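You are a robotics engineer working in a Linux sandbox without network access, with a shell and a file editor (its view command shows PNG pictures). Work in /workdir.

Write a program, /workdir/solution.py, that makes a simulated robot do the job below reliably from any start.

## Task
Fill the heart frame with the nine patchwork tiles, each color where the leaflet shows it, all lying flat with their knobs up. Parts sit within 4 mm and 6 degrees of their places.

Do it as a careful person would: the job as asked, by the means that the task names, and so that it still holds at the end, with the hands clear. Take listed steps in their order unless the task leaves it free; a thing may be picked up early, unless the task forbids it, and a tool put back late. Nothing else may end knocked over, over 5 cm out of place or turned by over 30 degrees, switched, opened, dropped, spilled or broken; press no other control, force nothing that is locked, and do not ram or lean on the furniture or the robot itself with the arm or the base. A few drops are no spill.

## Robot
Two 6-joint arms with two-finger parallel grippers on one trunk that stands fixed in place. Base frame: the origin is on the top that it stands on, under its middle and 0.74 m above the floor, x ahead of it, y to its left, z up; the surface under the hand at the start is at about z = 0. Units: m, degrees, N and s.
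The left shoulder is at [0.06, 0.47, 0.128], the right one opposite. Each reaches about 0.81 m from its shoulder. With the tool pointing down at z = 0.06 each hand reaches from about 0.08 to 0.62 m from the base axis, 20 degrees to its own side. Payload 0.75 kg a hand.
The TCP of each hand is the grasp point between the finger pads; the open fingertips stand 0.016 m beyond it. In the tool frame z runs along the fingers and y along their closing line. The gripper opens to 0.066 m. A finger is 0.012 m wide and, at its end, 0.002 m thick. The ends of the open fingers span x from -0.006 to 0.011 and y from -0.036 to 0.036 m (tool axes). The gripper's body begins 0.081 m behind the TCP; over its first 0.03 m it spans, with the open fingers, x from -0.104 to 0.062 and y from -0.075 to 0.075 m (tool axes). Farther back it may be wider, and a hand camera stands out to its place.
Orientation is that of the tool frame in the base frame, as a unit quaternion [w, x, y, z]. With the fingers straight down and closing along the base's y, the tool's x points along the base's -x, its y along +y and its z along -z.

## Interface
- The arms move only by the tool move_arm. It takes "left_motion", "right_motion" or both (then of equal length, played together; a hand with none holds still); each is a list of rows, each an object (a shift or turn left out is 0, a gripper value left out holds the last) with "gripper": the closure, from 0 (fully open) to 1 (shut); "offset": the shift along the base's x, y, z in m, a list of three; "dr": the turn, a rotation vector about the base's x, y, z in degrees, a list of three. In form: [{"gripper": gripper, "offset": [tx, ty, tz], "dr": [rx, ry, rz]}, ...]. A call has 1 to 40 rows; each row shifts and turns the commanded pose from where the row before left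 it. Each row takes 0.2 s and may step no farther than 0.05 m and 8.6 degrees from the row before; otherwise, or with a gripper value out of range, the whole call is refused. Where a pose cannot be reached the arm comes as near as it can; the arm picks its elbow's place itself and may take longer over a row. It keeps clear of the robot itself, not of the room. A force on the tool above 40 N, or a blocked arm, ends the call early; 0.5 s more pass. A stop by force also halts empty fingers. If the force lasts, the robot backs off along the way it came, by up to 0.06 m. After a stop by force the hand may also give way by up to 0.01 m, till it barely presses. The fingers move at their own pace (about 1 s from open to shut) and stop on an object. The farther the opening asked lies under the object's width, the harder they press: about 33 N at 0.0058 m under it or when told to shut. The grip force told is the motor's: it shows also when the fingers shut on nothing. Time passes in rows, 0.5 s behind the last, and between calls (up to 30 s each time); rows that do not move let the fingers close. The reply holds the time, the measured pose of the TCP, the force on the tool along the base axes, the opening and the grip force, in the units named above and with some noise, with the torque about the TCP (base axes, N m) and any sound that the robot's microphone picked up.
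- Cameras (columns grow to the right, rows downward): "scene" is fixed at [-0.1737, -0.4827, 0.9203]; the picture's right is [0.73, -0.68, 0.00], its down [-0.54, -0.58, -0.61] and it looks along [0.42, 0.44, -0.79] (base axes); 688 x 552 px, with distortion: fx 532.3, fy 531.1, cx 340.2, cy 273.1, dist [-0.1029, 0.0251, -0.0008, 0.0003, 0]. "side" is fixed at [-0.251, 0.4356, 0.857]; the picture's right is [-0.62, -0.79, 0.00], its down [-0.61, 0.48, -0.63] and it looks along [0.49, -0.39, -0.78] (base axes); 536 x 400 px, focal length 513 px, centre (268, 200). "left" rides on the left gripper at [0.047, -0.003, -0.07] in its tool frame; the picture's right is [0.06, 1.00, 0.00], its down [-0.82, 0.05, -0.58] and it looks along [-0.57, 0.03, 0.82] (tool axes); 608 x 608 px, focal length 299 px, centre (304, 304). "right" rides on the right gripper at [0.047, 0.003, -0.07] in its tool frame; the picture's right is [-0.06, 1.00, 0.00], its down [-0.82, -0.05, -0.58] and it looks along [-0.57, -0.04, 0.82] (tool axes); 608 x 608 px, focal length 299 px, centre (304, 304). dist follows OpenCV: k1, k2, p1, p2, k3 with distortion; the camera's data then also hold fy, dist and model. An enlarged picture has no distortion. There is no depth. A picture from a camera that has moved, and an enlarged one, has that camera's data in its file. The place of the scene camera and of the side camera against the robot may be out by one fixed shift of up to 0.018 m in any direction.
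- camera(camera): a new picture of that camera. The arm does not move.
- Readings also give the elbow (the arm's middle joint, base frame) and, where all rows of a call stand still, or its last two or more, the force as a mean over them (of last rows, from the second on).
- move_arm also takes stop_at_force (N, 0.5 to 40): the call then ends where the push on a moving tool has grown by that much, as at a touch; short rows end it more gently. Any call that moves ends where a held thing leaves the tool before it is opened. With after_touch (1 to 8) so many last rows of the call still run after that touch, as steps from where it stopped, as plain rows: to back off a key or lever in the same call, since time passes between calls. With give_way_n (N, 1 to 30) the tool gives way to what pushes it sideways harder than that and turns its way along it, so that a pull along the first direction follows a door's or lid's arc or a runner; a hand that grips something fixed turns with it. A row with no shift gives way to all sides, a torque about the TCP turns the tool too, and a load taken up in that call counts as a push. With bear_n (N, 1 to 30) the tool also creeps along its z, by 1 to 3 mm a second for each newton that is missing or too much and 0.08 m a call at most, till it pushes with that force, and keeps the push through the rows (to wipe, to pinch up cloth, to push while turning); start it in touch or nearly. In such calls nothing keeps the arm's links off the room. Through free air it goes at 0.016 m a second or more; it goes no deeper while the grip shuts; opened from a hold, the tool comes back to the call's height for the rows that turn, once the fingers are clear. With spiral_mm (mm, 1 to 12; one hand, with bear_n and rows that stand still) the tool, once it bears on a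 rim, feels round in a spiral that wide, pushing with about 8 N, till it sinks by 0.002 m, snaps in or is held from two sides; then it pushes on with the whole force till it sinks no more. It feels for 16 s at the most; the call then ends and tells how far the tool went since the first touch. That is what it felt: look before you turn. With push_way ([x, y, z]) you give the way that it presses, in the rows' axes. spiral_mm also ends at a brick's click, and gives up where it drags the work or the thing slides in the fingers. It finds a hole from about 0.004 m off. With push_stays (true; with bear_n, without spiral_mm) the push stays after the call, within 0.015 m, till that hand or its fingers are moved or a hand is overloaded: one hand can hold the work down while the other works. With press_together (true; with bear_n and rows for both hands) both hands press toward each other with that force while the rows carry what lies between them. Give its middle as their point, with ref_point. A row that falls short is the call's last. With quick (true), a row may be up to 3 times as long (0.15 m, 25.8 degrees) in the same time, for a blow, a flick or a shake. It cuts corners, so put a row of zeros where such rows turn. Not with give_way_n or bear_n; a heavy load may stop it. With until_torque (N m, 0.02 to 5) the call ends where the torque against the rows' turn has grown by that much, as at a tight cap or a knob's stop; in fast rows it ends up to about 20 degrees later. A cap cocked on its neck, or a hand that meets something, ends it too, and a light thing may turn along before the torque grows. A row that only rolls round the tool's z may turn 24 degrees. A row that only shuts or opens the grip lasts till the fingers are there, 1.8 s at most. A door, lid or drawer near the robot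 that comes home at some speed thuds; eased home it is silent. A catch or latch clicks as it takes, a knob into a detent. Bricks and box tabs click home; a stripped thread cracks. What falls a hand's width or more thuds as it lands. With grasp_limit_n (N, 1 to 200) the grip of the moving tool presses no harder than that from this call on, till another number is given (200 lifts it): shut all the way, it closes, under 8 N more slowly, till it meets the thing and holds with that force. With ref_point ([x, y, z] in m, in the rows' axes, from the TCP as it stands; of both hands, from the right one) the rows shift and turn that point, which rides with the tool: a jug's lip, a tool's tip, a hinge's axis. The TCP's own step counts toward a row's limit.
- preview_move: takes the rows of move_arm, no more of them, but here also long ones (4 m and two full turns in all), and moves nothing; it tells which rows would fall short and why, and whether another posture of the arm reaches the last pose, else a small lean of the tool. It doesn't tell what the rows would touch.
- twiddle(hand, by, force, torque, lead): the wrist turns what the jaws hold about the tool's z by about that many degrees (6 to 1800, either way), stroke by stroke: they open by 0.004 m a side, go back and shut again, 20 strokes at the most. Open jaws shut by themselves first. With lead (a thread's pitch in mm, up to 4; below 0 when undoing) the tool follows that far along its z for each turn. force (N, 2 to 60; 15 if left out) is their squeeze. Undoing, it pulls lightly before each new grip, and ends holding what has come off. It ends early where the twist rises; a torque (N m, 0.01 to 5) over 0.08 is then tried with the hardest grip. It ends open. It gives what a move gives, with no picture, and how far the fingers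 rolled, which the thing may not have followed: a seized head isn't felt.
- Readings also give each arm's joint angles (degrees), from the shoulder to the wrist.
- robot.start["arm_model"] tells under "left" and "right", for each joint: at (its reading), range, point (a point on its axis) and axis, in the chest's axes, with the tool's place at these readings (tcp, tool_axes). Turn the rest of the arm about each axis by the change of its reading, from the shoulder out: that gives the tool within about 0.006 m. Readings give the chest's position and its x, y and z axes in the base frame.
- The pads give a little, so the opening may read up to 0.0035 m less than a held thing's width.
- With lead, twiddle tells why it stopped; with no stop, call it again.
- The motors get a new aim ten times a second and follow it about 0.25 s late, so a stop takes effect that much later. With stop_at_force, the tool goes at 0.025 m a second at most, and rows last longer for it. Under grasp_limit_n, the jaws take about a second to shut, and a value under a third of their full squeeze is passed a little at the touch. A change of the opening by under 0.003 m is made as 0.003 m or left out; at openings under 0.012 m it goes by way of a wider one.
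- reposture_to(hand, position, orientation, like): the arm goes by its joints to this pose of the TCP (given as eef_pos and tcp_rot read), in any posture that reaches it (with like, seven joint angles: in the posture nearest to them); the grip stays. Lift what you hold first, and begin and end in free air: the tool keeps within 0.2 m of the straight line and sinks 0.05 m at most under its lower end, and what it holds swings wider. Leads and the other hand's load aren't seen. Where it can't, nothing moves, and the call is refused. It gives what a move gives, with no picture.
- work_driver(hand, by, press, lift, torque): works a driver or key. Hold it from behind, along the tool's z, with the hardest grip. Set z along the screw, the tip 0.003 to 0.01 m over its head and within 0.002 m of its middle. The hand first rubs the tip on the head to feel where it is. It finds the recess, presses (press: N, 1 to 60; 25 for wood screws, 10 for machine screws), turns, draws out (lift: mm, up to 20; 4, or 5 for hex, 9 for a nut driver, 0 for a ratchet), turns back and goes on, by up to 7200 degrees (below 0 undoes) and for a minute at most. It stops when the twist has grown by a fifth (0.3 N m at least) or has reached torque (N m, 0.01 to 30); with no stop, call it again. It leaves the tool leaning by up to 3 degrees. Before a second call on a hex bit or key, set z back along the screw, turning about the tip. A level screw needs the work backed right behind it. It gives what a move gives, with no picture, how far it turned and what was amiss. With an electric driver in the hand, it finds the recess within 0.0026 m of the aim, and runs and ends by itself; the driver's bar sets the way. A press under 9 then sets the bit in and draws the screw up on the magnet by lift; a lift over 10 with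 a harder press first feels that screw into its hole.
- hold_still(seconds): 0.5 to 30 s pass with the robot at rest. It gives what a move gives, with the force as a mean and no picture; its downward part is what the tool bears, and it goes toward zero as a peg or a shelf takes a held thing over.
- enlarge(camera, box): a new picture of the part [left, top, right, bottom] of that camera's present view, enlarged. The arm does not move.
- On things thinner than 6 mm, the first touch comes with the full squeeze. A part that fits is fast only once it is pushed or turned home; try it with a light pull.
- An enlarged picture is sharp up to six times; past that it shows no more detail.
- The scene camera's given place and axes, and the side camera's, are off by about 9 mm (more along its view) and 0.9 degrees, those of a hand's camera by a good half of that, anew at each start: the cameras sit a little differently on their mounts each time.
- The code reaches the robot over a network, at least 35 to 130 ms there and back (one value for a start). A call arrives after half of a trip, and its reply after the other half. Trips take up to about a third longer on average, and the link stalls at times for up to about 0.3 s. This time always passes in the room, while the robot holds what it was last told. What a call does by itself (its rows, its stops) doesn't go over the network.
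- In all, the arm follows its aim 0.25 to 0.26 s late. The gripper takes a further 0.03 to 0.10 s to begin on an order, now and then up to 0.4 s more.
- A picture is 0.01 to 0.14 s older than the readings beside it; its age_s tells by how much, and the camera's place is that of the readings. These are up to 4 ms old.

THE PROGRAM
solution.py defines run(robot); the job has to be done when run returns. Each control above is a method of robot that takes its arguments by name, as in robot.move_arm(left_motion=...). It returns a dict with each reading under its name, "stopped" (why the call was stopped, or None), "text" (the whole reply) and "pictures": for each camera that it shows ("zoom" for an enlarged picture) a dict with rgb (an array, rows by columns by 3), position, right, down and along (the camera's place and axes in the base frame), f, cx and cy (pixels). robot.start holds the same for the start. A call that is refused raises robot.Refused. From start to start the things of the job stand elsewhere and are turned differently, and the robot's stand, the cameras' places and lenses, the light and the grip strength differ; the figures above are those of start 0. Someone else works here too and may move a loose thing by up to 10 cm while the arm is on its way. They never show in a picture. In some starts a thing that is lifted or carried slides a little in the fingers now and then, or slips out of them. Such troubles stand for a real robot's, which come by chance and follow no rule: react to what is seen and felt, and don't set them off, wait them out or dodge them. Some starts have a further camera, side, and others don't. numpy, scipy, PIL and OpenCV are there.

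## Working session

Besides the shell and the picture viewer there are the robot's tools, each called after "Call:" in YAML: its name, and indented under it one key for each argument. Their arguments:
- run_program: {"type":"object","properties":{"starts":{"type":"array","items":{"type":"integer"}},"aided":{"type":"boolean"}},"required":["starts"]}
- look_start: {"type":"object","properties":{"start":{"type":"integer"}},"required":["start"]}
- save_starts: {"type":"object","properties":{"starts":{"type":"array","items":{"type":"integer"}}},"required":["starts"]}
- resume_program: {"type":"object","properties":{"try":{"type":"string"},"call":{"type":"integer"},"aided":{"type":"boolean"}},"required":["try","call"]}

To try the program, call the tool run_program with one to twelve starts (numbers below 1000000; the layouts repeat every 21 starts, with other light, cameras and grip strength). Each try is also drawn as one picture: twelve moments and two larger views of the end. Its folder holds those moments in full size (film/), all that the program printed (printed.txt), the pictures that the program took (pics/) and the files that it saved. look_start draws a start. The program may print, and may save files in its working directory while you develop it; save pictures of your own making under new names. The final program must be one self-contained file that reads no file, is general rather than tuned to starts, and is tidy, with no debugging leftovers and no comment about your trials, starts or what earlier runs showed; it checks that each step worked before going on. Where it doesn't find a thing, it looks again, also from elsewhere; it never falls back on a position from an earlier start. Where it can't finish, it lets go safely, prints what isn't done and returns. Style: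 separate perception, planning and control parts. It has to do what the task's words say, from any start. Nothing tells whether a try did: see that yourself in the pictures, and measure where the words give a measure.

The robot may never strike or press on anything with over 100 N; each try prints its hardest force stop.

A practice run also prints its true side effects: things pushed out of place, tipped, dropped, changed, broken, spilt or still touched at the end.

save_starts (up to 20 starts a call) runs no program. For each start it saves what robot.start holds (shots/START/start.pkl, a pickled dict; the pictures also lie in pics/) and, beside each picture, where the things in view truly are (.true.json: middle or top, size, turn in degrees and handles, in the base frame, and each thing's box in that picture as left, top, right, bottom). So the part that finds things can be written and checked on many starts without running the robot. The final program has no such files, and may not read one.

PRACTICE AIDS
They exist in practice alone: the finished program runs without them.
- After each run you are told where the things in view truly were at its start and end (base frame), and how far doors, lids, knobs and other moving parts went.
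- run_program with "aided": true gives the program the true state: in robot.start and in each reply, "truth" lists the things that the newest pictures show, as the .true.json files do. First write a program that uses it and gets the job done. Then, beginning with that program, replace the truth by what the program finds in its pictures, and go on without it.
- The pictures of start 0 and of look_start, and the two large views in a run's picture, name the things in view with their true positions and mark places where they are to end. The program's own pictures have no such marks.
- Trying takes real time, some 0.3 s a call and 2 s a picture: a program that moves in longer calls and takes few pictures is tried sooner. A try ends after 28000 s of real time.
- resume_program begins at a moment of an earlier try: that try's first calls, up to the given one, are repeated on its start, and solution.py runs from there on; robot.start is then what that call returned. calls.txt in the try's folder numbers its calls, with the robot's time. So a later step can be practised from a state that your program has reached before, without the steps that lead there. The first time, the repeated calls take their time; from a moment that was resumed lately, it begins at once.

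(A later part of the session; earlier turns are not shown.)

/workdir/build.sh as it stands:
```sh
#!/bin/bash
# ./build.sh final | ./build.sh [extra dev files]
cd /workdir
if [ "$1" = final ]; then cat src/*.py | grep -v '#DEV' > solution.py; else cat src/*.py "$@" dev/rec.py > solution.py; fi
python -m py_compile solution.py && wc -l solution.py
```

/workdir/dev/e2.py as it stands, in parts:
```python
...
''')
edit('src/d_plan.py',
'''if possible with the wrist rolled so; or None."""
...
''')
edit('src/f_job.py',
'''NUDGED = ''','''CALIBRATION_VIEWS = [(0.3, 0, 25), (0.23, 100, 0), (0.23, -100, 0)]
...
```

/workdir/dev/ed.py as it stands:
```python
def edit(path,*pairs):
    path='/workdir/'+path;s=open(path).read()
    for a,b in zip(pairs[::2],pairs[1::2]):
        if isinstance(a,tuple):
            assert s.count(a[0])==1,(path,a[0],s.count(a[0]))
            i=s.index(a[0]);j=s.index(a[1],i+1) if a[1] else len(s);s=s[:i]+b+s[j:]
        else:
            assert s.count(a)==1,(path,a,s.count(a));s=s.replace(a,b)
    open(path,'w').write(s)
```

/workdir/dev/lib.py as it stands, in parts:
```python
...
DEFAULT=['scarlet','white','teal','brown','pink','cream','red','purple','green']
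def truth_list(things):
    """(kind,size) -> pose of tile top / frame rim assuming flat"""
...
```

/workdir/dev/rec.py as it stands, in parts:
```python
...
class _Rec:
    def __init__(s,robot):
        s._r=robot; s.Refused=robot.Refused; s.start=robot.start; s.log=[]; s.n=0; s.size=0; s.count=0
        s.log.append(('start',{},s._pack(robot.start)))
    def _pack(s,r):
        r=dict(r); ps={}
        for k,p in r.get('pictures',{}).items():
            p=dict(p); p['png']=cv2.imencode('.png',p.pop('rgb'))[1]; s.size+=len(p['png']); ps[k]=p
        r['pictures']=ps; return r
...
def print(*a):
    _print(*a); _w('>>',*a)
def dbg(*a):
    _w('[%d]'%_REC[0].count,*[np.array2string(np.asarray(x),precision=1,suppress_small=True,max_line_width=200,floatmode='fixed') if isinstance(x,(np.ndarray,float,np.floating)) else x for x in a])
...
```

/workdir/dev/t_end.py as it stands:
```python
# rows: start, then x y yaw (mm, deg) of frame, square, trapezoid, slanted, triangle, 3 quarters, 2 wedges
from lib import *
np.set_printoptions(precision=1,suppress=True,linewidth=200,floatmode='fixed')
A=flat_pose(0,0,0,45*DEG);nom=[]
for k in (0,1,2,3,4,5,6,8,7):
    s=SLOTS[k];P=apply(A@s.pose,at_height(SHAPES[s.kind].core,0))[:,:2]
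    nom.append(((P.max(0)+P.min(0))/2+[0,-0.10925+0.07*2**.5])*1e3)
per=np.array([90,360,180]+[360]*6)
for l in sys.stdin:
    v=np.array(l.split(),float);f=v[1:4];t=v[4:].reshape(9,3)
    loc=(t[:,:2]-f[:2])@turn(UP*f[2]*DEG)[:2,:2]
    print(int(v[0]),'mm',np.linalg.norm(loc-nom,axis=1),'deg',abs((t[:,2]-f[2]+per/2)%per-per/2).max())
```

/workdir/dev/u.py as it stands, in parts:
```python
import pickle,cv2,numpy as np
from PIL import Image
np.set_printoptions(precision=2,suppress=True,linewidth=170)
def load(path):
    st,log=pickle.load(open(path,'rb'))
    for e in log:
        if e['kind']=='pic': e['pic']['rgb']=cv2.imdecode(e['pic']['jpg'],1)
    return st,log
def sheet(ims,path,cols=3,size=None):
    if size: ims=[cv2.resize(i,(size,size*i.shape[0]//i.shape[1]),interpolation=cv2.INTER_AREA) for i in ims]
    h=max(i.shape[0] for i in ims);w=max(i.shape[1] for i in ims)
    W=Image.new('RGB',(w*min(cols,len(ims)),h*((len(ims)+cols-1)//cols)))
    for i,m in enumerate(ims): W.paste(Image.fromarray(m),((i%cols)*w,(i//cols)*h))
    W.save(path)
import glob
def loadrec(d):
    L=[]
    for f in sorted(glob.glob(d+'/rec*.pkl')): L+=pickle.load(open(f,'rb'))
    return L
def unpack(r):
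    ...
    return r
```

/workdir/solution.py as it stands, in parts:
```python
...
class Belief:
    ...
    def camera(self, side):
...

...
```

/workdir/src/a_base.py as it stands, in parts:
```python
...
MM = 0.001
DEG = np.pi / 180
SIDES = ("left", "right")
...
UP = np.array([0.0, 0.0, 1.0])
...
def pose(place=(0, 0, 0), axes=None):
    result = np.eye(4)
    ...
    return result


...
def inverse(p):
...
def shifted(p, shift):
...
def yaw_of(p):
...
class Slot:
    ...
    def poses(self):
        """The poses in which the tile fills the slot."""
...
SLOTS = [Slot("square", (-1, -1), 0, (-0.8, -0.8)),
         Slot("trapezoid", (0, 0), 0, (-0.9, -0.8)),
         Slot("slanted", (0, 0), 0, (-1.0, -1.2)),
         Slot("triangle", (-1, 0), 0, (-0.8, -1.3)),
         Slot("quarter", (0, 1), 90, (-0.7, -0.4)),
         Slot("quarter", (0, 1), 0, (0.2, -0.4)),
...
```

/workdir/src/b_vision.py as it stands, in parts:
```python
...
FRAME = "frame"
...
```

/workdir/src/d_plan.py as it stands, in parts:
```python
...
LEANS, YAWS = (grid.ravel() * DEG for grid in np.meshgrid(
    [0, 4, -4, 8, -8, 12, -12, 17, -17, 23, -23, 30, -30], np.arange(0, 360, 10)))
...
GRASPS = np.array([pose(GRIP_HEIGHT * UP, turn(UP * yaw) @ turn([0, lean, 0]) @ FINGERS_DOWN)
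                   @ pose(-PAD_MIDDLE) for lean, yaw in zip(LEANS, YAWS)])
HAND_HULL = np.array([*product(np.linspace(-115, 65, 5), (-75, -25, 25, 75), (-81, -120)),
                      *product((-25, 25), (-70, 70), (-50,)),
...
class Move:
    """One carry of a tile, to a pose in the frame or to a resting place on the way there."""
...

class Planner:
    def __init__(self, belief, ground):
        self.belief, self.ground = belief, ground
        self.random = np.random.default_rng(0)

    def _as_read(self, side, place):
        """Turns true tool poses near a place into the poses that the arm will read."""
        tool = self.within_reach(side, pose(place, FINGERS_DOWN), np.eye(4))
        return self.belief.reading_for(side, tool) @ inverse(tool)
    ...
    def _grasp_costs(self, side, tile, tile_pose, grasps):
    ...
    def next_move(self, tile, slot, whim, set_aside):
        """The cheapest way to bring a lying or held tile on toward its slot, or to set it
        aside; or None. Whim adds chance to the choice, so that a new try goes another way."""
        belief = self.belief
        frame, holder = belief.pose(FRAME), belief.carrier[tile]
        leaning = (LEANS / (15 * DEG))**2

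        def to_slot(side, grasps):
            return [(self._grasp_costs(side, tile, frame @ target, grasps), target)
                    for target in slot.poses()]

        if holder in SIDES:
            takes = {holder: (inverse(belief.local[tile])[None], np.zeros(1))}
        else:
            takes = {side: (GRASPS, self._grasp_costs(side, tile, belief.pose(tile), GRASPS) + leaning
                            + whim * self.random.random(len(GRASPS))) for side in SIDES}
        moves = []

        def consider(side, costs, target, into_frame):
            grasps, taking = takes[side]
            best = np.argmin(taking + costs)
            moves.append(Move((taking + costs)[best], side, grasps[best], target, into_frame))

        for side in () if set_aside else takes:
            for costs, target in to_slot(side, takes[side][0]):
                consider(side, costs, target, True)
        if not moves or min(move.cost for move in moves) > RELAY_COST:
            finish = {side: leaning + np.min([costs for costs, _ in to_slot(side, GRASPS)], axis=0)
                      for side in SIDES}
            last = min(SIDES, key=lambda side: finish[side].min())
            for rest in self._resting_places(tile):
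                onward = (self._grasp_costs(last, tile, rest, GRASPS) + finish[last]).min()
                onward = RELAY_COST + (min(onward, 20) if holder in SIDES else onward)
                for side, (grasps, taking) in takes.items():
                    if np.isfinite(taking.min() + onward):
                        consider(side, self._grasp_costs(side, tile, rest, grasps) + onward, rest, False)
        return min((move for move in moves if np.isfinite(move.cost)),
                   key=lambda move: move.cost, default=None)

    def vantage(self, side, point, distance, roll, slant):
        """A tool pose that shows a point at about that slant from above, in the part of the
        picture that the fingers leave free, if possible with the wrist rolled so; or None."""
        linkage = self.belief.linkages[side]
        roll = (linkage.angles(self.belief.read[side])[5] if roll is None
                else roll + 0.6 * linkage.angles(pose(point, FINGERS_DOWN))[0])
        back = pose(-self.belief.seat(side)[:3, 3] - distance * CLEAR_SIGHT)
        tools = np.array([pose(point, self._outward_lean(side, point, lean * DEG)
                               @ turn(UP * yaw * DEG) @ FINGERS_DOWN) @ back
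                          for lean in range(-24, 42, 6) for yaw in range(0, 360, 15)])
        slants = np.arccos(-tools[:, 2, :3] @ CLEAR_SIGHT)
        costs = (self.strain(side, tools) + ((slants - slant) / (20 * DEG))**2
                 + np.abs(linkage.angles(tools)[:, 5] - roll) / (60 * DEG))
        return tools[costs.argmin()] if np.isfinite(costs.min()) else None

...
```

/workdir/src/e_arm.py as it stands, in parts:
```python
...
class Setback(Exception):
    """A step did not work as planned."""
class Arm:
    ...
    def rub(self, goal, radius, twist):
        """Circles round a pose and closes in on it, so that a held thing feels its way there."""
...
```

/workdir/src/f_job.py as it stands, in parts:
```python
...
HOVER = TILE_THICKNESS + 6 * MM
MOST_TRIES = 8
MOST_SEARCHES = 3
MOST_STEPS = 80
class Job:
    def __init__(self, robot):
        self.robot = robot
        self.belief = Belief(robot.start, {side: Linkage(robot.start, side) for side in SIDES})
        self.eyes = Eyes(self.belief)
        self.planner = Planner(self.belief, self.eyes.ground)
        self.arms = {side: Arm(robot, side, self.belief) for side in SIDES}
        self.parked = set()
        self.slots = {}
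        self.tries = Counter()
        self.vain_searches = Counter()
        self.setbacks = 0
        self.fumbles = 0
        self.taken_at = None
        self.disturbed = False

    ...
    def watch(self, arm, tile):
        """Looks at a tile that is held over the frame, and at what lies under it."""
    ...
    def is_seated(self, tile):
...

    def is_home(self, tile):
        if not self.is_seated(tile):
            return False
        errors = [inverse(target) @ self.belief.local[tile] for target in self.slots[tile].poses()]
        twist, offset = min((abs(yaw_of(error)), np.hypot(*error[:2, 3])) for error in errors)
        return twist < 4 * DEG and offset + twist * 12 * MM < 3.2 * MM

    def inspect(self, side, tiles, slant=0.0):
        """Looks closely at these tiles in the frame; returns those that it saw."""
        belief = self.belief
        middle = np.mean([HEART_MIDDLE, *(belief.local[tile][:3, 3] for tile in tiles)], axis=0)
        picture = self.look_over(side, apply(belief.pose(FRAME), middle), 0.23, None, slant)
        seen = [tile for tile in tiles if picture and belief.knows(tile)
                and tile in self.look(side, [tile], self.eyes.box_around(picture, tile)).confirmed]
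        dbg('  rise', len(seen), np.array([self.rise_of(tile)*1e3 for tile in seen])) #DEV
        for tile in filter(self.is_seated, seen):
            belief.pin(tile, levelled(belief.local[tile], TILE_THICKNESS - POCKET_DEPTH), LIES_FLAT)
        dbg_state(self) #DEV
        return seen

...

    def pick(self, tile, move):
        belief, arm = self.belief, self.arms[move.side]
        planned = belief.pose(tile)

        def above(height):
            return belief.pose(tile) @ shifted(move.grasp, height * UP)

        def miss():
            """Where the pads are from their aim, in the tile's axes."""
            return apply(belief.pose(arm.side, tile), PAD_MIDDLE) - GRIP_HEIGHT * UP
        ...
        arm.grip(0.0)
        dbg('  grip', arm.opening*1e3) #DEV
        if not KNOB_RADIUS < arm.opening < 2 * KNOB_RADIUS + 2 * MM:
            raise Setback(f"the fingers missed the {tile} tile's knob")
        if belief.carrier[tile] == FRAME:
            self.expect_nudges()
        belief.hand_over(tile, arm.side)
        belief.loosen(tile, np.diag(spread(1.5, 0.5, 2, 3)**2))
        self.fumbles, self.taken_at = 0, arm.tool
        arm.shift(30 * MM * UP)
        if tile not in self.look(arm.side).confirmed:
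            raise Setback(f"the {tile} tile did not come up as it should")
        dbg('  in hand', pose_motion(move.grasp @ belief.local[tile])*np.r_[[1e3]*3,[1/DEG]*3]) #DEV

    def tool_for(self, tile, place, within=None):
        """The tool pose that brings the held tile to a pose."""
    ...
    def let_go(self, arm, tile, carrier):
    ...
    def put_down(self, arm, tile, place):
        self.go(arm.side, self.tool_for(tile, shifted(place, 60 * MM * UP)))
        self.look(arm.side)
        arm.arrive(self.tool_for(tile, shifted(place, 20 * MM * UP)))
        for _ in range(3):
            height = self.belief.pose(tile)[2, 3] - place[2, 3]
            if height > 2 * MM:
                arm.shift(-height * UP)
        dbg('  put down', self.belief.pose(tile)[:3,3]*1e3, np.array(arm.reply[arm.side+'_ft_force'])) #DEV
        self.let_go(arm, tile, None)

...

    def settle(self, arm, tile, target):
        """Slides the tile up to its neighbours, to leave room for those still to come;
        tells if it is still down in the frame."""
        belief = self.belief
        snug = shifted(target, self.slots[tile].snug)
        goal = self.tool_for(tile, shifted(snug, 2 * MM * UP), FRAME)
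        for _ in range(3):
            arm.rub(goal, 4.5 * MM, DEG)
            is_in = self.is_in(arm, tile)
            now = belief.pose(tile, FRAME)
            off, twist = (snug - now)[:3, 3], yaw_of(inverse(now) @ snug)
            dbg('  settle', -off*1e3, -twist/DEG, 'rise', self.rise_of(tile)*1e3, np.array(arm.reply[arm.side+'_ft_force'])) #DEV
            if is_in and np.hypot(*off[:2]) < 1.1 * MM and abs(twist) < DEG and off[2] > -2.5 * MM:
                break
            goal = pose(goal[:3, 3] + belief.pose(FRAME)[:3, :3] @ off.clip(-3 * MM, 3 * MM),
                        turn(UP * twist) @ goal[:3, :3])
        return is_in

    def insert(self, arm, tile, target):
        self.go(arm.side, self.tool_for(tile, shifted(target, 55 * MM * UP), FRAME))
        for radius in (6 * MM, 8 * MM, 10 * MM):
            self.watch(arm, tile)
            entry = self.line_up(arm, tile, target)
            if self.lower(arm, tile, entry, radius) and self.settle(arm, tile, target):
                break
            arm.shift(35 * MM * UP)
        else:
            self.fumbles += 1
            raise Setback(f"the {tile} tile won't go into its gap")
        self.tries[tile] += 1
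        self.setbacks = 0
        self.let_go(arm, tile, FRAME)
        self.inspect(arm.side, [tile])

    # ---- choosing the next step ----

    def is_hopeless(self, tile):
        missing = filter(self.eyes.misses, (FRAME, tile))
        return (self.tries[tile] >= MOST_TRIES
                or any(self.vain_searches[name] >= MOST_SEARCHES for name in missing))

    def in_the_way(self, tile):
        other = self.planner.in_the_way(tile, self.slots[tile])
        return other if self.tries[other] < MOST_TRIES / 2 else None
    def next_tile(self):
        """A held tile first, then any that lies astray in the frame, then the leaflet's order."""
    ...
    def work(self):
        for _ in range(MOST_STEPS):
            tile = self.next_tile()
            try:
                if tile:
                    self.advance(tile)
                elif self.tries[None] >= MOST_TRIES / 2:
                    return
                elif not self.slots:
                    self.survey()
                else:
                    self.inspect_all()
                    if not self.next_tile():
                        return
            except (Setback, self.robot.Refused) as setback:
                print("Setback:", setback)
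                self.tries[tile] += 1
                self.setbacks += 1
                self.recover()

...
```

```bash
cd /workdir/dev && cat > t_bias.py <<'EOF'
# final offsets in frame axes: the program's own against the truth (aided dev runs)
from lib import *
import re,os,pickle
np.set_printoptions(precision=1,suppress=True,linewidth=200,floatmode='fixed')
own=[];true=[]
for g in sys.argv[1:]:
  for d in sorted(glob.glob('/workdir/runs/'+g)):
    if not os.path.exists(d+'/log.txt'): continue
    st=[l for l in open(d+'/log.txt') if 'STATE' in l]
    if not st: continue
    m={a:np.array([b,c,e],float) for a,b,c,e in re.findall(r'(\w+)\((\S+) (\S+) (\S+)d\)',st[-1])}
    if len(m)<9: continue
    o=np.array([m[t[:3]] for t in DEFAULT])
    fs=sorted(glob.glob(d+'/rec*.pkl'))[-2:]
    L=sum((pickle.load(open(f,'rb')) for f in fs),[])
    P={}
    for n,kw,r in L:
        if isinstance(r,dict) and r.get('truth'):
            tl=truth_list(r['truth']);F=[p for n,p,t in tl if n==FRAME]
            if not F: continue
            for k,(t,s) in enumerate(zip(DEFAULT,SLOTS)):
                for n,p,_ in tl:
                    e=((inverse(F[0])@p)-s.pose)[:2,3]*1e3
                    if n==t and np.hypot(*e)<10: P[t]=e
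    t=np.array([P.get(t,[np.nan]*2) for t in DEFAULT])
    own.append(o);true.append(t)
    print(d[-12:],np.hypot(*o[:,:2].T),np.hypot(*t.T))
own=np.array(own);true=np.array(true)
for k,t in enumerate(DEFAULT):
    e=own[:,k,:2]-true[:,k]
    print('%-8s'%t,'own mean',own[:,k].mean(0),'sd',own[:,k].std(0),' own-true mean',np.nanmean(e,0),'sd',np.nanstd(e,0))
EOF
python t_bias.py '014_*' '015_*'; df -h /workdir | tail -1; grep -h -E "settle|STATE|PICK" ../runs/015_start*/log.txt | sed -n 1,45p | cut -c1-250
```

```text
/014_start14 [1.0 2.3 1.9 2.0 1.2 0.7 1.3 0.9 1.7] [1.6 2.8 2.1 1.6 0.6 0.9 0.6 1.5 1.7]
/014_start16 [1.1 1.8 2.0 1.2 0.9 1.0 0.5 2.1 0.9] [1.3 2.5 2.6 1.3 0.9 1.2 0.9 3.0 1.6]
/014_start17 [1.2 1.1 1.5 1.8 0.9 0.5 0.7 0.7 0.8] [0.9 1.6 1.0 0.8 1.4 0.9 1.0 0.9 1.6]
/014_start21 [1.5 2.5 0.8 1.0 1.2 0.4 2.1 1.9 1.4] [1.3 3.5 1.0 1.3 0.3 1.2 1.5 3.0 0.7]
/014_start22 [1.4 1.4 1.4 1.5 0.9 1.3 0.9 2.1 0.5] [2.5 2.3 1.8 2.7 1.8 2.5 1.7 2.7 1.5]
/014_start23 [1.2 1.9 2.4 1.3 1.1 0.8 2.7 1.4 0.5] [1.3 2.3 2.5 1.4 1.3 1.2 2.7 1.9 1.0]
/014_start24 [1.3 1.7 1.8 1.2 1.1 0.9 1.0 0.3 0.5] [1.3 2.3 2.4 1.4 1.3 1.2 0.3 0.7 1.0]
/014_start25 [1.4 2.1 1.9 2.7 1.6 0.8 1.1 1.4 0.6] [1.3 2.8 2.1 2.6 1.8 0.3 1.3 2.4 0.6]
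/014_start27 [1.3 2.1 1.4 3.0 0.8 1.0 0.7 1.7 0.7] [1.0 2.5 0.7 2.8 0.4 1.5 1.0 2.1 0.8]
/014_start28 [1.4 2.3 2.5 0.4 0.7 1.7 0.9 1.6 1.7] [1.6 2.5 1.8 0.3 0.4 1.8 0.9 1.5 1.6]
/014_start29 [0.9 1.1 2.1 1.3 1.1 0.7 2.1 1.9 0.4] [1.3 1.6 2.1 0.5 0.6 0.7 1.5 2.3 1.3]
/015_start26 [1.3 1.1 1.8 2.6 0.8 0.2 0.9 1.5 1.0] [1.5 0.5 2.1 2.6 1.1 0.6 2.1 1.5 2.0]
/015_start30 [0.9 1.6 0.4 1.3 1.1 0.5 1.7 1.8 0.6] [1.2 2.1 0.6 1.7 1.2 0.7 1.7 2.9 1.8]
/015_start31 [1.6 2.3 2.5 1.2 0.9 0.7 1.6 1.8 0.7] [1.3 1.9 2.5 1.4 0.6 0.9 2.5 1.3 0.8]
/015_start32 [0.6 1.6 1.5 0.6 1.1 2.9 2.1 2.1 1.7] [1.0 1.8 1.7 0.9 1.1 2.6 3.1 2.8 1.9]
/015_start33 [1.7 1.1 2.3 1.7 1.3 0.3 1.3 1.6 0.4] [1.2 1.1 2.3 2.0 1.8 0.7 2.1 1.0 1.5]
/015_start34 [1.4 1.3 2.2 1.0 2.0 0.4 1.0 1.0 0.1] [1.9 0.9 1.9 1.3 2.0 0.8 1.1 0.8 0.4]
/015_start35 [0.9 1.4 2.2 1.4 2.3 0.9 1.1 2.3 1.6] [1.6 1.4 2.3 1.6 2.4 1.1 0.6 2.3 1.4]
/015_start36 [1.2 0.6 0.3 1.0 0.4 0.7 1.2 1.0 0.5] [1.1 1.2 0.4 1.5 1.4 1.5 1.1 0.9 1.0]
/015_start37 [1.6 1.1 2.5 1.9 1.3 0.9 0.6 1.8 0.7] [1.6 0.6 3.2 2.4 2.9 1.4 1.4 1.3 1.6]
/015_start38 [1.3 1.3 2.0 0.4 0.9 0.9 0.6 0.9 1.4] [0.6 1.6 2.3 0.8 0.3 1.6 0.1 0.9 0.8]
/015_start39 [1.4 2.1 1.0 1.9 0.6 0.7 0.8 0.9 1.4] [1.6 1.8 1.7 2.9 1.3 0.7 2.2 0.6 1.7]
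/015_start40 [1.4 1.9 1.8 1.1 0.8 0.5 1.4 3.1 1.3] [1.3 2.8 2.3 1.5 0.6 0.7 2.2 3.6 1.4]
scarlet  own mean [-0.9 -0.8  0.0] sd [0.4 0.3 0.2]  own-true mean [-0.1  0.1] sd [0.5 0.5]
white    own mean [-1.4 -0.7  0.2] sd [0.7 0.4 0.6]  own-true mean [0.3 0.1] sd [0.4 0.5]
teal     own mean [-0.9 -1.2  0.1] sd [0.7 0.8 0.6]  own-true mean [0.1 0.0] sd [0.4 0.4]
brown    own mean [-0.8 -1.1  0.1] sd [0.4 0.8 0.5]  own-true mean [-0.1  0.1] sd [0.5 0.5]
pink     own mean [-0.9 -0.0  0.2] sd [0.3 0.7 0.6]  own-true mean [-0.1  0.2] sd [0.6 0.4]
cream    own mean [-0.1  0.0 -0.1] sd [0.8 0.7 0.6]  own-true mean [0.0 0.3] sd [0.5 0.4]
red      own mean [-0.5  1.0  0.3] sd [0.8 0.3 0.5]  own-true mean [0.3 0.0] sd [0.3 0.7]
purple   own mean [-1.3 -0.7 -0.1] sd [0.7 0.3 0.5]  own-true mean [0.1 0.0] sd [0.5 0.6]
green    own mean [-0.5  0.4 -0.0] sd [0.6 0.6 0.5]  own-true mean [0.4 0.0] sd [0.4 0.6]
/dev/vda        252G   13G   70G  15% /
[33] PICK scarlet right 0.0 lean 0.0 True [ 288.3 -339.5   15.8] 0.5
[49] PICK scarlet right 0.1 lean 4.0 True [ 283.5 -336.1   16.7] 0.2
[73]   settle [ 1.1 -0.6 -0.3] -0.1 rise 0.0 [0.6 1.5 6.3]
[75]   settle [-0.4 -0.6 -0.3] -0.2 rise 0.0 [-1.4 -2.9 -0.9]
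[81] STATE sca(-0.7 -1.2 0.0d) [362.1 -27.2  37.5] -50.7
[81] PICK white left 2.0 lean -17.0 True [533.6 257.0  17.3] 0.9
[123]   settle [-0.8  1.5  0.6] 0.0 rise 0.9 [ 0.4 -1.4  1.1]
[125]   settle [ 0.0 -0.2  1.6] 0.2 rise 1.9 [-0.5 -0.3  0.1]
[131] STATE sca(-0.2 -1.2 0.1d) whi(-1.1 -1.2 0.2d) [362.2 -26.9  37.2] -50.8
[131] PICK teal right 0.8 lean -12.0 True [ 186.6 -214.0   16.3] 6.5
[136] PICK teal right 0.9 lean -12.0 True [ 116.0 -175.6   10.0] 0.9
[158]   settle [ 0.1 -0.2  0.6] -0.3 rise 0.9 [-1.3 -2.1  1.7]
[164] STATE sca(-1.1 -0.9 -0.1d) whi(-0.1 -0.7 -0.5d) tea(-1.1 -1.4 -0.3d) [362.6 -26.8  37.4] -50.8
[164] PICK brown left 0.0 lean 0.0 True [295.7 196.6  18.4] 0.7
[189]   settle [-0.4  1.8 -0.2] 0.7 rise 0.0 [0.1 0.5 0.1]
[191]   settle [ 0.1 -0.9 -0.1] 0.4 rise 0.1 [ 0.2 -0.1  4.1]
[197] STATE sca(-1.0 -1.2 0.0d) whi(0.3 -0.9 -0.3d) tea(0.0 -2.1 0.1d) bro(-0.5 -2.4 0.6d) [362.5 -26.6  37.2] -50.7
[197] PICK pink right 2.6 lean 0.0 False [ 480.9 -384.0   14.6] 0.3
[218] PICK pink left 0.1 lean 0.0 True [168.0 -55.4  11.5] 0.8
[242]   settle [-0.2  0.4  0.3] -0.5 rise 0.5 [ 0.4 -0.9  4.4]
[248] STATE sca(-1.1 -1.2 -0.2d) whi(0.1 -1.2 -0.3d) tea(-0.2 -2.3 0.3d) bro(-0.5 -2.7 0.6d) pin(-0.9 -0.1 -0.4d) [361.0 -26.4  36.9] -50.6
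[248] PICK cream left 1.1 lean -12.0 True [305.6 305.6  19.2] 1.1
[269]   settle [-0.9  0.2  2.6] -1.0 rise 2.9 [-0.1 -0.9  0.8]
[271]   settle [0.2 0.2 0.4] -1.5 rise 0.8 [-0.7 -0.9 -0.2]
[273]   settle [0.2 0.3 1.1] 0.0 rise 1.5 [-2.9  1.7 -0.1]
[279] STATE sca(-0.6 -1.1 -0.1d) whi(0.4 -1.1 -0.2d) tea(0.4 -1.9 0.1d) bro(-0.1 -2.2 0.6d) pin(-0.3 -0.1 -0.3d) cre(0.4 -0.2 -0.5d) [360.8 -26.8  36.9] -50.6
[279] PICK red left 2.9 lean 0.0 False [402.7 290.6  17.4] 0.8
[295] PICK red right 0.4 lean -8.0 True [173.5  39.8   9.0] 0.4
[316]   settle [ 0.8 -1.0  0.8] -0.7 rise 1.3 [-2.5 -2.3  1.5]
[318]   settle [ 0.7 -0.2  0.9] -0.1 rise 1.5 [-3.1 -2.4  0.2]
[324] STATE sca(-0.9 -1.1 0.1d) whi(0.3 -0.9 -0.3d) tea(0.8 -1.9 -0.2d) bro(-0.7 -2.8 1.6d) pin(-1.1 -0.3 -0.2d) cre(0.1 -0.3 -0.4d) red(-0.3 1.0 -0.2d) [360.9 -26.1  36.8] -50.7
[324] PICK purple left 2.5 lean 0.0 False [393.7 183.1  16.7] 0.8
[345] PICK purple right 0.0 lean 0.0 True [173.8   1.7   9.0] 0.6
[368]   settle [-0.5  0.0 -0.6] -0.4 rise 0.1 [1.8 2.5 6.1]
[374] STATE sca(-1.4 -1.2 -0.1d) whi(-0.5 -1.0 -0.4d) tea(0.0 -1.8 -0.3d) bro(-0.0 -2.8 0.3d) pin(-1.1 -0.3 -0.3d) cre(-0.0 -0.3 -0.5d) red(-0.4 0.7 -0.2d) pur(-1.8 -0.4 -0.5d) [361.2 -26.3  36.7] -50.7
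[374] PICK green right 0.1 lean 0.0 True [ 450.2 -251.7   14.9] 0.2
[398]   settle [-0.3  0.3  0.2] -0.2 rise 0.4 [2.5 1.8 6.3]
[404] STATE sca(-1.1 -0.9 -0.1d) whi(-0.4 -1.1 -0.5d) tea(0.1 -1.8 -0.4d) bro(-0.2 -2.8 0.1d) pin(-0.8 -0.1 -0.4d) cre(0.3 -0.3 -0.5d) red(-0.4 0.8 -0.3d) pur(-1.7 -0.3 -0.6d) gre(-0.7 0.7 -0.2d) [361.7 -26.9  36.7] -50.6
[417] STATE sca(-0.6 -1.0 -0.1d) whi(-0.2 -1.0 -0.3d) tea(0.2 -1.8 -0.1d) bro(-0.2 -2.6 0.6d) pin(-0.5 -0.3 -0.3d) cre(0.4 -0.4 -0.6d) red(0.2 0.8 -0.2d) pur(-1.1 -0.4 -0.4d) gre(-0.3 0.7 -0.0d) [361.6 -26.9  36.8] -50.8
[429] STATE sca(-1.0 -0.8 0.1d) whi(-0.4 -1.0 -0.4d) tea(-0.0 -1.8 -0.2d) bro(-0.6 -2.5 0.5d) pin(-0.8 -0.0 -0.3d) cre(0.1 -0.2 -0.4d) red(-0.2 0.9 -0.2d) pur(-1.5 -0.2 -0.5d) gre(-0.6 0.8 -0.0d) [361.8 -27.0  36.8] -50.7
[41] PICK scarlet right 0.5 lean -8.0 True [ 355.5 -186.1   18.7] 0.2
[65]   settle [0.6 0.6 0.5] 0.2 rise 0.6 [1.3 2.9 7.6]
[71] STATE sca(-0.2 -0.0 0.2d) [349.9  39.8  38.3] -45.0
[71] PICK white left 0.5 lean -8.0 True [460.7 319.5  17.8] 0.4
[92]   settle [-0.5  1.0  0.6] 1.3 rise 0.8 [-1.5  2.3  4.1]
```

```bash
cd /workdir/dev && python - <<'EOF'
from ed import edit
edit('src/d_plan.py',
'''HAND_HULL = np.array(''','''LEAN_COSTS = (LEANS / (15 * DEG))**2
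HAND_HULL = np.array(''',
'''        leaning = (LEANS / (15 * DEG))**2
''','',
'''belief.pose(tile), GRASPS) + leaning
                            + whim''','''belief.pose(tile), GRASPS)
                            + LEAN_COSTS + whim''',
'''finish = {side: leaning + ''','''finish = {side: LEAN_COSTS + ''',
'''    def vantage(self''','''    def slide(self, tile, target):
        """The easiest way to shift a tile a little within the frame, or None."""
        moves = []
        for side in SIDES:
            costs = self._grasp_costs(side, tile, self.belief.pose(tile), GRASPS) + LEAN_COSTS
            moves.append(Move(costs.min(), side, GRASPS[costs.argmin()], target, True))
        return cheapest(moves)

    def vantage(self''',
'''        return min((move for move in moves if np.isfinite(move.cost)),
                   key=lambda move: move.cost, default=None)
''','''        return cheapest(moves)
''',
'''class Planner:''','''def cheapest(moves):
    return min((move for move in moves if np.isfinite(move.cost)),
               key=lambda move: move.cost, default=None)


class Planner:''')
edit('src/f_job.py',
'''MOST_TRIES = 8
''','''NEAR_ENOUGH = 3.2 * MM
WELL_CENTRED = 2.4 * MM
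MOST_TRIES = 8
MOST_SLIDES = 4
''',
'''        self.fumbles = 0
        self.taken_at = None''','''        self.fumbles = 0
        self.slides = 0
        self.taken_at = None''',
('''    def is_home(self''','''    def inspect(self'''),'''    def place_of(self, tile):
        """Of the poses that fill its slot, the one that a tile in the frame is turned most like."""
        return min(self.slots[tile].poses(),
                   key=lambda place: abs(yaw_of(inverse(place) @ self.belief.local[tile])))

    def misfit_of(self, tile):
        """How far a tile in the frame is off its place; a small turn counts as some more."""
        error = inverse(self.place_of(tile)) @ self.belief.local[tile]
        twist = abs(yaw_of(error))
        return np.hypot(*error[:2, 3]) + twist * 12 * MM if twist < 4 * DEG else np.inf

    def is_home(self, tile):
        return self.is_seated(tile) and self.misfit_of(tile) < NEAR_ENOUGH

''',
'''    def pick(self, tile, move):
''','''    def take_hold(self, tile, move):
''',
'''        self.fumbles, self.taken_at = 0, arm.tool
''','''        self.fumbles, self.taken_at = 0, arm.tool
        return arm

    def pick(self, tile, move):
        arm = self.take_hold(tile, move)
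''',
'''move.grasp @ belief.local[tile])''','''move.grasp @ self.belief.local[tile])''',
('''    def settle(self''','''        for _ in range(3):
            arm.rub('''),'''    def settle(self, arm, tile, place):
        """Slides the held tile to a pose in the frame; tells if it is still down in there."""
        belief = self.belief
        goal = self.tool_for(tile, shifted(place, 2 * MM * UP), FRAME)
''',
'''(snug - now)[:3, 3], yaw_of(inverse(now) @ snug)''','''(place - now)[:3, 3], yaw_of(inverse(now) @ place)''',
'''    def insert(self, arm, tile, target):
''','''    def insert(self, arm, tile, target):
        """Sets the held tile in, close to its neighbours to leave room for those still to come."""
        snug = shifted(target, self.slots[tile].snug)
''',
'''self.settle(arm, tile, target):''','''self.settle(arm, tile, snug):''',
'''    # ---- choosing the next step ----
''','''    def even_out(self):
        """Slides the tile that is farthest off to the middle of its place; tells if there was one."""
        tile = max(filter(self.is_home, self.slots), key=self.misfit_of, default=None)
        if tile is None or self.misfit_of(tile) < WELL_CENTRED or self.slides >= MOST_SLIDES:
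            return False
        move = self.planner.slide(tile, self.place_of(tile))
        if move is None:
            return False
        self.slides += 1
        dbg('SLIDE', tile, move.side, move.cost, self.misfit_of(tile)*1e3) #DEV
        arm = self.take_hold(tile, move)
        self.watch(arm, tile)
        if not self.settle(arm, tile, move.target):
            raise Setback(f"the {tile} tile came out of its gap")
        self.let_go(arm, tile, FRAME)
        self.inspect(arm.side, [tile])
        return True

    # ---- choosing the next step ----
''',
'''                    if not self.next_tile():
''','''                    if not self.next_tile() and not self.even_out():
''')
EOF
cd .. && ./build.sh && tail -32 runs/017_start347/calls.txt | tr '\n' ';'; echo; tail -4 runs/017_start479/calls.txt
```

```text
2086 solution.py
535 1118.2 s move_arm;536 1118.2 s camera;537 1119.8 s move_arm;538 1122.4 s move_arm;539 1124.4 s move_arm;540 1125.7 s move_arm;541 1125.8 s camera;542 1126.3 s enlarge;543 1128.7 s move_arm;544 1128.7 s camera;545 1129.2 s enlarge;546 1129.7 s enlarge;547 1130.1 s enlarge;548 1130.6 s enlarge;549 1131.0 s enlarge;550 1131.4 s enlarge;551 1131.7 s enlarge;552 1132.2 s enlarge;553 1132.5 s enlarge;554 1139.7 s move_arm;555 1143.9 s move_arm;556 1144.0 s camera;557 1144.4 s enlarge;558 1144.8 s enlarge;559 1145.3 s enlarge;560 1145.8 s enlarge;561 1146.2 s enlarge;562 1146.6 s enlarge;563 1147.1 s enlarge;564 1147.5 s enlarge;565 1148.0 s enlarge;566 1152.4 s move_arm;
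385 805.3 s enlarge
386 805.6 s enlarge
387 806.0 s enlarge
388 810.2 s move_arm
```

Call:
resume_program:
  try: "017_start347"
  call: 566

```text
start 347: the program ran to its end; ended at 1152 s after 0 calls; force stops 0; side effects: none; picture: runs/018_start347/film.png
truly, at the start (base frame, m): heart frame middle [0.205, 0.043, 0.024], turned 85.0 degrees; square tile middle [0.306, -0.211, 0.024], turned -137.0 degrees; trapezoid tile middle [0.477, 0.276, 0.024], turned -51.0 degrees; slanted tile middle [0.147, -0.243, 0.023], turned -34.0 degrees; triangle tile middle [0.427, 0.091, 0.024], turned 9.0 degrees; quarter tile middle [0.431, -0.329, 0.024], turned 18.0 degrees; quarter tile middle [0.241, 0.381, 0.024], turned 114.0 degrees; quarter tile middle [0.362, 0.326, 0.024], turned -51.0 degrees; wedge tile middle [0.249, -0.354, 0.024], turned 107.0 degrees; wedge tile middle [0.354, 0.214, 0.024], turned 14.0 degrees; patchwork project board middle [0.335, 0.012, 0.005], turned -96.0 degrees; patchwork leaflet middle [0.6, -0.017, 0.133], turned -96.0 degrees
truly, at the end (base frame, m): heart frame middle [0.205, 0.043, 0.024], turned 85.0 degrees; square tile middle [0.264, 0.036, 0.044], turned 175.0 degrees; trapezoid tile middle [0.197, 0.092, 0.044], turned 85.0 degrees; slanted tile middle [0.189, 0.019, 0.044], turned -95.0 degrees; triangle tile middle [0.208, -0.032, 0.044], turned 85.0 degrees; quarter tile middle [0.159, -0.039, 0.044], turned 86.0 degrees; quarter tile middle [0.129, 0.0, 0.043], turned 84.0 degrees; quarter tile middle [0.136, 0.096, 0.043], turned 86.0 degrees; wedge tile middle [0.15, 0.133, 0.043], turned 85.0 degrees; wedge tile middle [0.201, 0.127, 0.044], turned 85.0 degrees; patchwork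 project board middle [0.335, 0.012, 0.005], turned -96.0 degrees
CRASH KeyError('left') [('run', 2015), ('__init__', 1589), ('__init__', 739)]
wall 0 cpu 0
```

```bash
cd /workdir/dev && sed -n 733,745p ../solution.py && python - <<'EOF'
from ed import edit
edit('dev/rec.py','''        s.log.append(('start',{},s._pack(robot.start)))''','''        if 'left' not in s.start['pictures']:
            s.start=dict(s.start,pictures={k:robot.camera(camera=k)['pictures'][k] for k in SIDES})
        s.log.append(('start',{},s._pack(s.start)))''')
EOF
cd .. && ./build.sh
```

```text
    ARM_SPREAD = np.r_[spread(2.5, 2, 0.3, 0.3), np.array([1.5, 1, 1, 3.5, 2.2, 2.2]) * DEG,
                       np.full(6, 0.4 * DEG), REST_SPREAD, spread(4, 9, 0.5, 0.5)]

    def __init__(self, start, linkages):
        self.linkages = linkages
        self.read = {side: read_tool(start, side) for side in SIDES}
        self.seats = {side: inverse(self.read[side]) @ camera_pose(start["pictures"][side])
                      for side in SIDES}
        self.errors = {side: np.zeros(30) for side in SIDES}
        self.carrier, self.local = {}, {}
        things = [FRAME, LEAFLET, *TILES]
        self.block = {side: slice(30 * k, 30 * k + 30) for k, side in enumerate(SIDES)}
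        self.block.update({name: slice(60 + 6 * k, 66 + 6 * k) for k, name in enumerate(things)})
2088 solution.py
```

Call:
resume_program:
  try: "017_start347"
  call: 566

```text
start 347: the program ran to its end; ended at 1386 s after 132 calls; force stops 0; side effects: none; picture: runs/019_start347/film.png
truly, at the start (base frame, m): heart frame middle [0.205, 0.043, 0.024], turned 85.0 degrees; square tile middle [0.306, -0.211, 0.024], turned -137.0 degrees; trapezoid tile middle [0.477, 0.276, 0.024], turned -51.0 degrees; slanted tile middle [0.147, -0.243, 0.023], turned -34.0 degrees; triangle tile middle [0.427, 0.091, 0.024], turned 9.0 degrees; quarter tile middle [0.431, -0.329, 0.024], turned 18.0 degrees; quarter tile middle [0.241, 0.381, 0.024], turned 114.0 degrees; quarter tile middle [0.362, 0.326, 0.024], turned -51.0 degrees; wedge tile middle [0.249, -0.354, 0.024], turned 107.0 degrees; wedge tile middle [0.354, 0.214, 0.024], turned 14.0 degrees; patchwork project board middle [0.335, 0.012, 0.005], turned -96.0 degrees; patchwork leaflet middle [0.6, -0.017, 0.133], turned -96.0 degrees
truly, at the end (base frame, m): heart frame middle [0.205, 0.043, 0.024], turned 85.0 degrees; square tile middle [0.264, 0.036, 0.044], turned 175.0 degrees; trapezoid tile middle [0.197, 0.092, 0.044], turned 85.0 degrees; slanted tile middle [0.189, 0.019, 0.044], turned -95.0 degrees; triangle tile middle [0.208, -0.032, 0.044], turned 85.0 degrees; quarter tile middle [0.159, -0.039, 0.044], turned 86.0 degrees; quarter tile middle [0.129, 0.0, 0.043], turned 84.0 degrees; quarter tile middle [0.136, 0.097, 0.043], turned 84.0 degrees; wedge tile middle [0.15, 0.135, 0.043], turned 85.0 degrees; wedge tile middle [0.199, 0.129, 0.044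], turned 84.0 degrees; patchwork project board middle [0.335, 0.012, 0.005], turned -96.0 degrees
All nine tiles are in place.
wall 231 cpu 39
```

```bash
cd /workdir && grep -v "    pic" runs/019_start347/log.txt | cut -c1-250; cd dev; python t_end.py <<'EOF'
347 205 43 85 264 36 175 197 92 85 189 19 -95 208 -32 85 159 -39 86 129 0 84 136 97 84 150 135 85 199 129 84
347 205 43 84.6 264 36 175 197 92 85 189 19 -95 208 -32 85 159 -39 86 129 0 84 136 96 86 150 133 85 201 127 85
EOF
```

```text
[5] found frame [227.7  41.4  38.1]
[5] found scarlet [278.3  32.1  38.3] 1.0
[5] found white [220.1  77.8  40.8] 0.6
[5] found brown [219.2 -26.5  43.8] 3.0
[5] found purple [213.7 131.8  40.5] 0.7
[5] found green [177.6 137.7  41.0] 0.3
[7] found teal [203.5  16.0  39.1] 0.7
[7] found red [145.6  93.9  41.4] 0.1
[9] found pink [172.3 -50.5  41.2] 1.1
[9] found cream [136.7  -4.1  41.0] 0.9
[18] CALIBRATED [-0.7  1.5 -0.4  4.7  1.2 -0.3] [-0.5 -0.5 -0.2  1.0 -0.9 -3.5] [221.5  39.4  40.5]
[21] leaflet ('scarlet', 'white', 'teal', 'brown', 'pink', 'cream', 'red', 'purple', 'green') [522.5 -20.0   0.0]
[21] PICK red left 0.1 lean 4.0 True [135.1  93.2  40.5] 0.2
[27]   pick hover [-2.4 -4.0 33.0]
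[29]   pick hover [-0.1 -0.5 29.9]
[31]   pick down [-1.1 -0.2  0.6]
[32]   grip 14.5
[34]   in hand [-0.1 -0.8 -0.0  0.4 -0.4 -1.3]
[34]  CARRY red 0.0 True [99.7 29.7 -0.5]
[38]   hover [-0.2  0.0 27.9 -0.1  0.2  0.1] room 1.2 of 1.1 [ 1.1 -1.1  1.0]
[40]   hover [ 0.7 -0.9 13.9 -0.1  0.0  0.1] room 0.3 of 1.1 [-0.2 -0.7  1.4]
[42]   hover [-1.2 -0.4 15.0 -0.1  0.1  0.2] room 0.7 of 1.2 [ 0.0 -0.9  1.7]
[44]   in? [-1.1 -1.0  0.5 -0.7  0.4  0.7] rise 1.0 [-0.2  0.5  1.8]
[46]   settle [ 0.8 -0.9 -2.2] -2.0 rise -0.2 [ 0.6 -1.6 -0.5]
[48]   settle [ 1.9 -0.8 -1.5] -0.1 rise 0.6 [-0.9  1.2 -0.6]
[50]   settle [-0.5  0.3  0.3] 0.4 rise 2.3 [-0.5  0.2 -0.3]
[56]   rise 1 [1.6]
[56] STATE sca(-0.8 1.0 -0.2d) whi(-1.8 -0.1 -0.0d) tea(-0.9 -0.6 -0.1d) bro(0.6 0.3 0.7d) pin(-1.3 -0.5 0.9d) cre(-1.6 -1.7 -0.2d) red(-1.5 -0.0 -0.3d) pur(-3.0 -1.1 0.0d) gre(-0.8 -2.2 -0.8d) [219.5  39.3  40.3] 130.2
[67]   rise 9 [ 0.0  1.2  0.5  1.0 -0.1  1.2  1.2  0.7  1.1]
[67] STATE sca(-1.0 0.8 -0.0d) whi(-1.9 -0.3 -0.0d) tea(-0.8 -0.4 -0.2d) bro(0.1 0.2 -0.1d) pin(-1.6 -0.3 0.7d) cre(-1.9 -1.5 -0.2d) red(-1.7 0.0 -0.3d) pur(-3.0 -1.2 0.0d) gre(-0.7 -2.6 -0.8d) [221.8  40.4  41.1] 130.1
[79]   rise 9 [0.1 0.3 0.1 0.9 0.1 0.8 0.9 0.1 0.1]
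[79] STATE sca(-0.8 0.8 -0.0d) whi(-1.9 -0.4 -0.1d) tea(-0.7 -0.4 -0.2d) bro(0.2 0.2 -0.1d) pin(-1.3 -0.3 0.8d) cre(-1.8 -1.5 -0.2d) red(-1.5 -0.1 -0.3d) pur(-2.9 -1.4 -0.0d) gre(-0.4 -2.8 -0.9d) [222.3  40.6  40.9] 130.1
[79] PICK purple left 0.0 lean 0.0 True [201.0 133.2  39.8] 0.4
[85]   pick hover [-1.2  0.2 30.4]
[87]   pick down [-0.2  1.0  0.9]
[88]   grip 14.5
[90]   in hand [ 0.4 -1.9  1.0 -3.7 -0.5  0.0]
[90]  CARRY purple 0.0 True [ 87.4 -42.0  -0.5]
[94]   hover [ 0.9 -0.2 27.8 -0.2 -0.3  0.2] room -0.3 of 0.4 [ 0.7 -0.2  1.9]
[96]   hover [ 0.5  0.5 14.9  0.0 -0.4 -0.1] room 0.1 of 0.4 [0.4 0.0 1.6]
[98]   in? [ 0.5 -0.0  0.8 -0.2 -0.4  0.2] rise 1.1 [ 0.8 -0.4  1.6]
[100]   settle [ 0.9 -0.4  0.2] -0.4 rise 0.4 [ 0.4 -0.3  4.2]
[106]   rise 1 [1.3]
[106] STATE sca(-0.7 1.0 -0.0d) whi(-1.5 -0.4 0.0d) tea(-0.5 -0.2 -0.2d) bro(1.8 0.8 0.3d) pin(-1.5 0.0 1.0d) cre(-1.8 -1.2 -0.5d) red(-1.5 0.1 -0.2d) pur(-0.6 -0.8 -0.2d) gre(0.5 -1.0 0.7d) [221.4  40.9  41.0] 130.2
[117]   rise 9 [0.0 0.3 0.1 0.4 0.6 1.3 1.4 0.8 0.1]
[117] STATE sca(-0.7 1.1 -0.0d) whi(-1.7 -0.3 0.0d) tea(-0.6 -0.1 -0.2d) bro(0.2 0.5 -0.1d) pin(-1.3 0.1 0.7d) cre(-1.8 -1.2 -0.3d) red(-1.6 0.2 -0.2d) pur(-0.7 -0.8 -0.3d) gre(0.4 -1.0 0.8d) [221.2  41.2  41.0] 130.3
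[129]   rise 9 [0.0 0.8 0.1 1.0 0.0 0.6 0.8 0.0 0.1]
[129] STATE sca(-0.7 0.9 0.0d) whi(-1.8 -0.3 0.0d) tea(-0.7 -0.2 -0.2d) bro(0.2 0.4 -0.1d) pin(-1.3 -0.1 0.8d) cre(-1.8 -1.3 -0.2d) red(-1.5 0.1 -0.3d) pur(-0.7 -1.2 -0.3d) gre(0.3 -1.1 0.7d) [221.6  41.2  41.0] 130.4
>> All nine tiles are in place.
>> wall 231 cpu 39
347 mm [1.9 1.8 0.9 0.9 1.1 2.6 2.0 1.6 1.4] deg 1.0
347 mm [1.5 1.6 1.0 0.5 1.6 3.0 3.3 1.2 3.7] deg 1.4000000000000057
```

```bash
cd /workdir && printf '\nWELL_CENTRED=0.9*MM\nNEAR_ENOUGH=4.2*MM\nMOST_SLIDES=9\n' > dev/tight.py && ./build.sh dev/tight.py
```

```text
2092 solution.py
```

Call:
resume_program:
  try: "017_start347"
  call: 566

```text
start 347: the program ran to its end; ended at 2238 s after 606 calls; force stops 0; side effects: none; picture: runs/020_start347/film.png
truly, at the start (base frame, m): heart frame middle [0.205, 0.043, 0.024], turned 85.0 degrees; square tile middle [0.306, -0.211, 0.024], turned -137.0 degrees; trapezoid tile middle [0.477, 0.276, 0.024], turned -51.0 degrees; slanted tile middle [0.147, -0.243, 0.023], turned -34.0 degrees; triangle tile middle [0.427, 0.091, 0.024], turned 9.0 degrees; quarter tile middle [0.431, -0.329, 0.024], turned 18.0 degrees; quarter tile middle [0.241, 0.381, 0.024], turned 114.0 degrees; quarter tile middle [0.362, 0.326, 0.024], turned -51.0 degrees; wedge tile middle [0.249, -0.354, 0.024], turned 107.0 degrees; wedge tile middle [0.354, 0.214, 0.024], turned 14.0 degrees; patchwork project board middle [0.335, 0.012, 0.005], turned -96.0 degrees; patchwork leaflet middle [0.6, -0.017, 0.133], turned -96.0 degrees
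truly, at the end (base frame, m): heart frame middle [0.202, 0.044, 0.025], turned 85.0 degrees; square tile middle [0.259, 0.039, 0.05], turned 173.0 degrees; trapezoid tile middle [0.191, 0.095, 0.044], turned 84.0 degrees; slanted tile middle [0.183, 0.02, 0.044], turned -94.0 degrees; triangle tile middle [0.203, -0.032, 0.046], turned 84.0 degrees; quarter tile middle [0.154, -0.038, 0.042], turned 85.0 degrees; quarter tile middle [0.122, 0.001, 0.039], turned 85.0 degrees; quarter tile middle [0.131, 0.1, 0.039], turned 85.0 degrees; wedge tile middle [0.146, 0.136, 0.04], turned 85.0 degrees; wedge tile middle [0.195, 0.131, 0.044], turned 85.0 degrees; patchwork project board middle [0.335, 0.012, 0.005], turned -96.0 degrees
Setback: the frame is not where it was
Setback: the frame is not where it was
Setback: the frame is not where it was
Setback: the frame is not where it was
Setback: the frame is not where it was
Setback: the frame is not where it was
All nine tiles are in place.
wall 1165 cpu 167
```

Call:
resume_program:
  try: "017_start479"
  call: 388

```text
start 479: the program ran to its end; ended at 1966 s after 669 calls; force stops 0; side effects: none; picture: runs/021_start479/film.png
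truly, at the start (base frame, m): heart frame middle [0.339, -0.003, 0.024], turned -96.0 degrees; square tile middle [0.31, -0.226, 0.024], turned -137.0 degrees; trapezoid tile middle [0.483, 0.261, 0.024], turned -51.0 degrees; slanted tile middle [0.152, -0.205, 0.022], turned 34.0 degrees; triangle tile middle [0.258, 0.217, 0.024], turned 39.0 degrees; quarter tile middle [0.382, -0.384, 0.024], turned 38.0 degrees; quarter tile middle [0.217, 0.396, 0.022], turned 145.0 degrees; quarter tile middle [0.368, 0.311, 0.024], turned -51.0 degrees; wedge tile middle [0.415, -0.218, 0.024], turned -36.0 degrees; wedge tile middle [0.359, 0.2, 0.024], turned 14.0 degrees; patchwork project board middle [0.34, -0.003, 0.005], turned -96.0 degrees; patchwork leaflet middle [0.609, -0.033, 0.133], turned -95.0 degrees
truly, at the end (base frame, m): heart frame middle [0.336, -0.003, 0.024], turned -96.0 degrees; square tile middle [0.276, 0.004, 0.044], turned -96.0 degrees; trapezoid tile middle [0.343, -0.054, 0.044], turned -96.0 degrees; slanted tile middle [0.353, 0.02, 0.044], turned -96.0 degrees; triangle tile middle [0.333, 0.072, 0.044], turned -96.0 degrees; quarter tile middle [0.384, 0.078, 0.044], turned -97.0 degrees; quarter tile middle [0.415, 0.039, 0.044], turned -96.0 degrees; quarter tile middle [0.405, -0.06, 0.044], turned -97.0 degrees; wedge tile middle [0.39, -0.094, 0.044], turned -97.0 degrees; wedge tile middle [0.341, -0.09, 0.044], turned -97.0 degrees; patchwork project board middle [0.34, -0.003, 0.005], turned -96.0 degrees
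Setback: the teal tile lies at another slant than it seemed
All nine tiles are in place.
wall 1234 cpu 175
```

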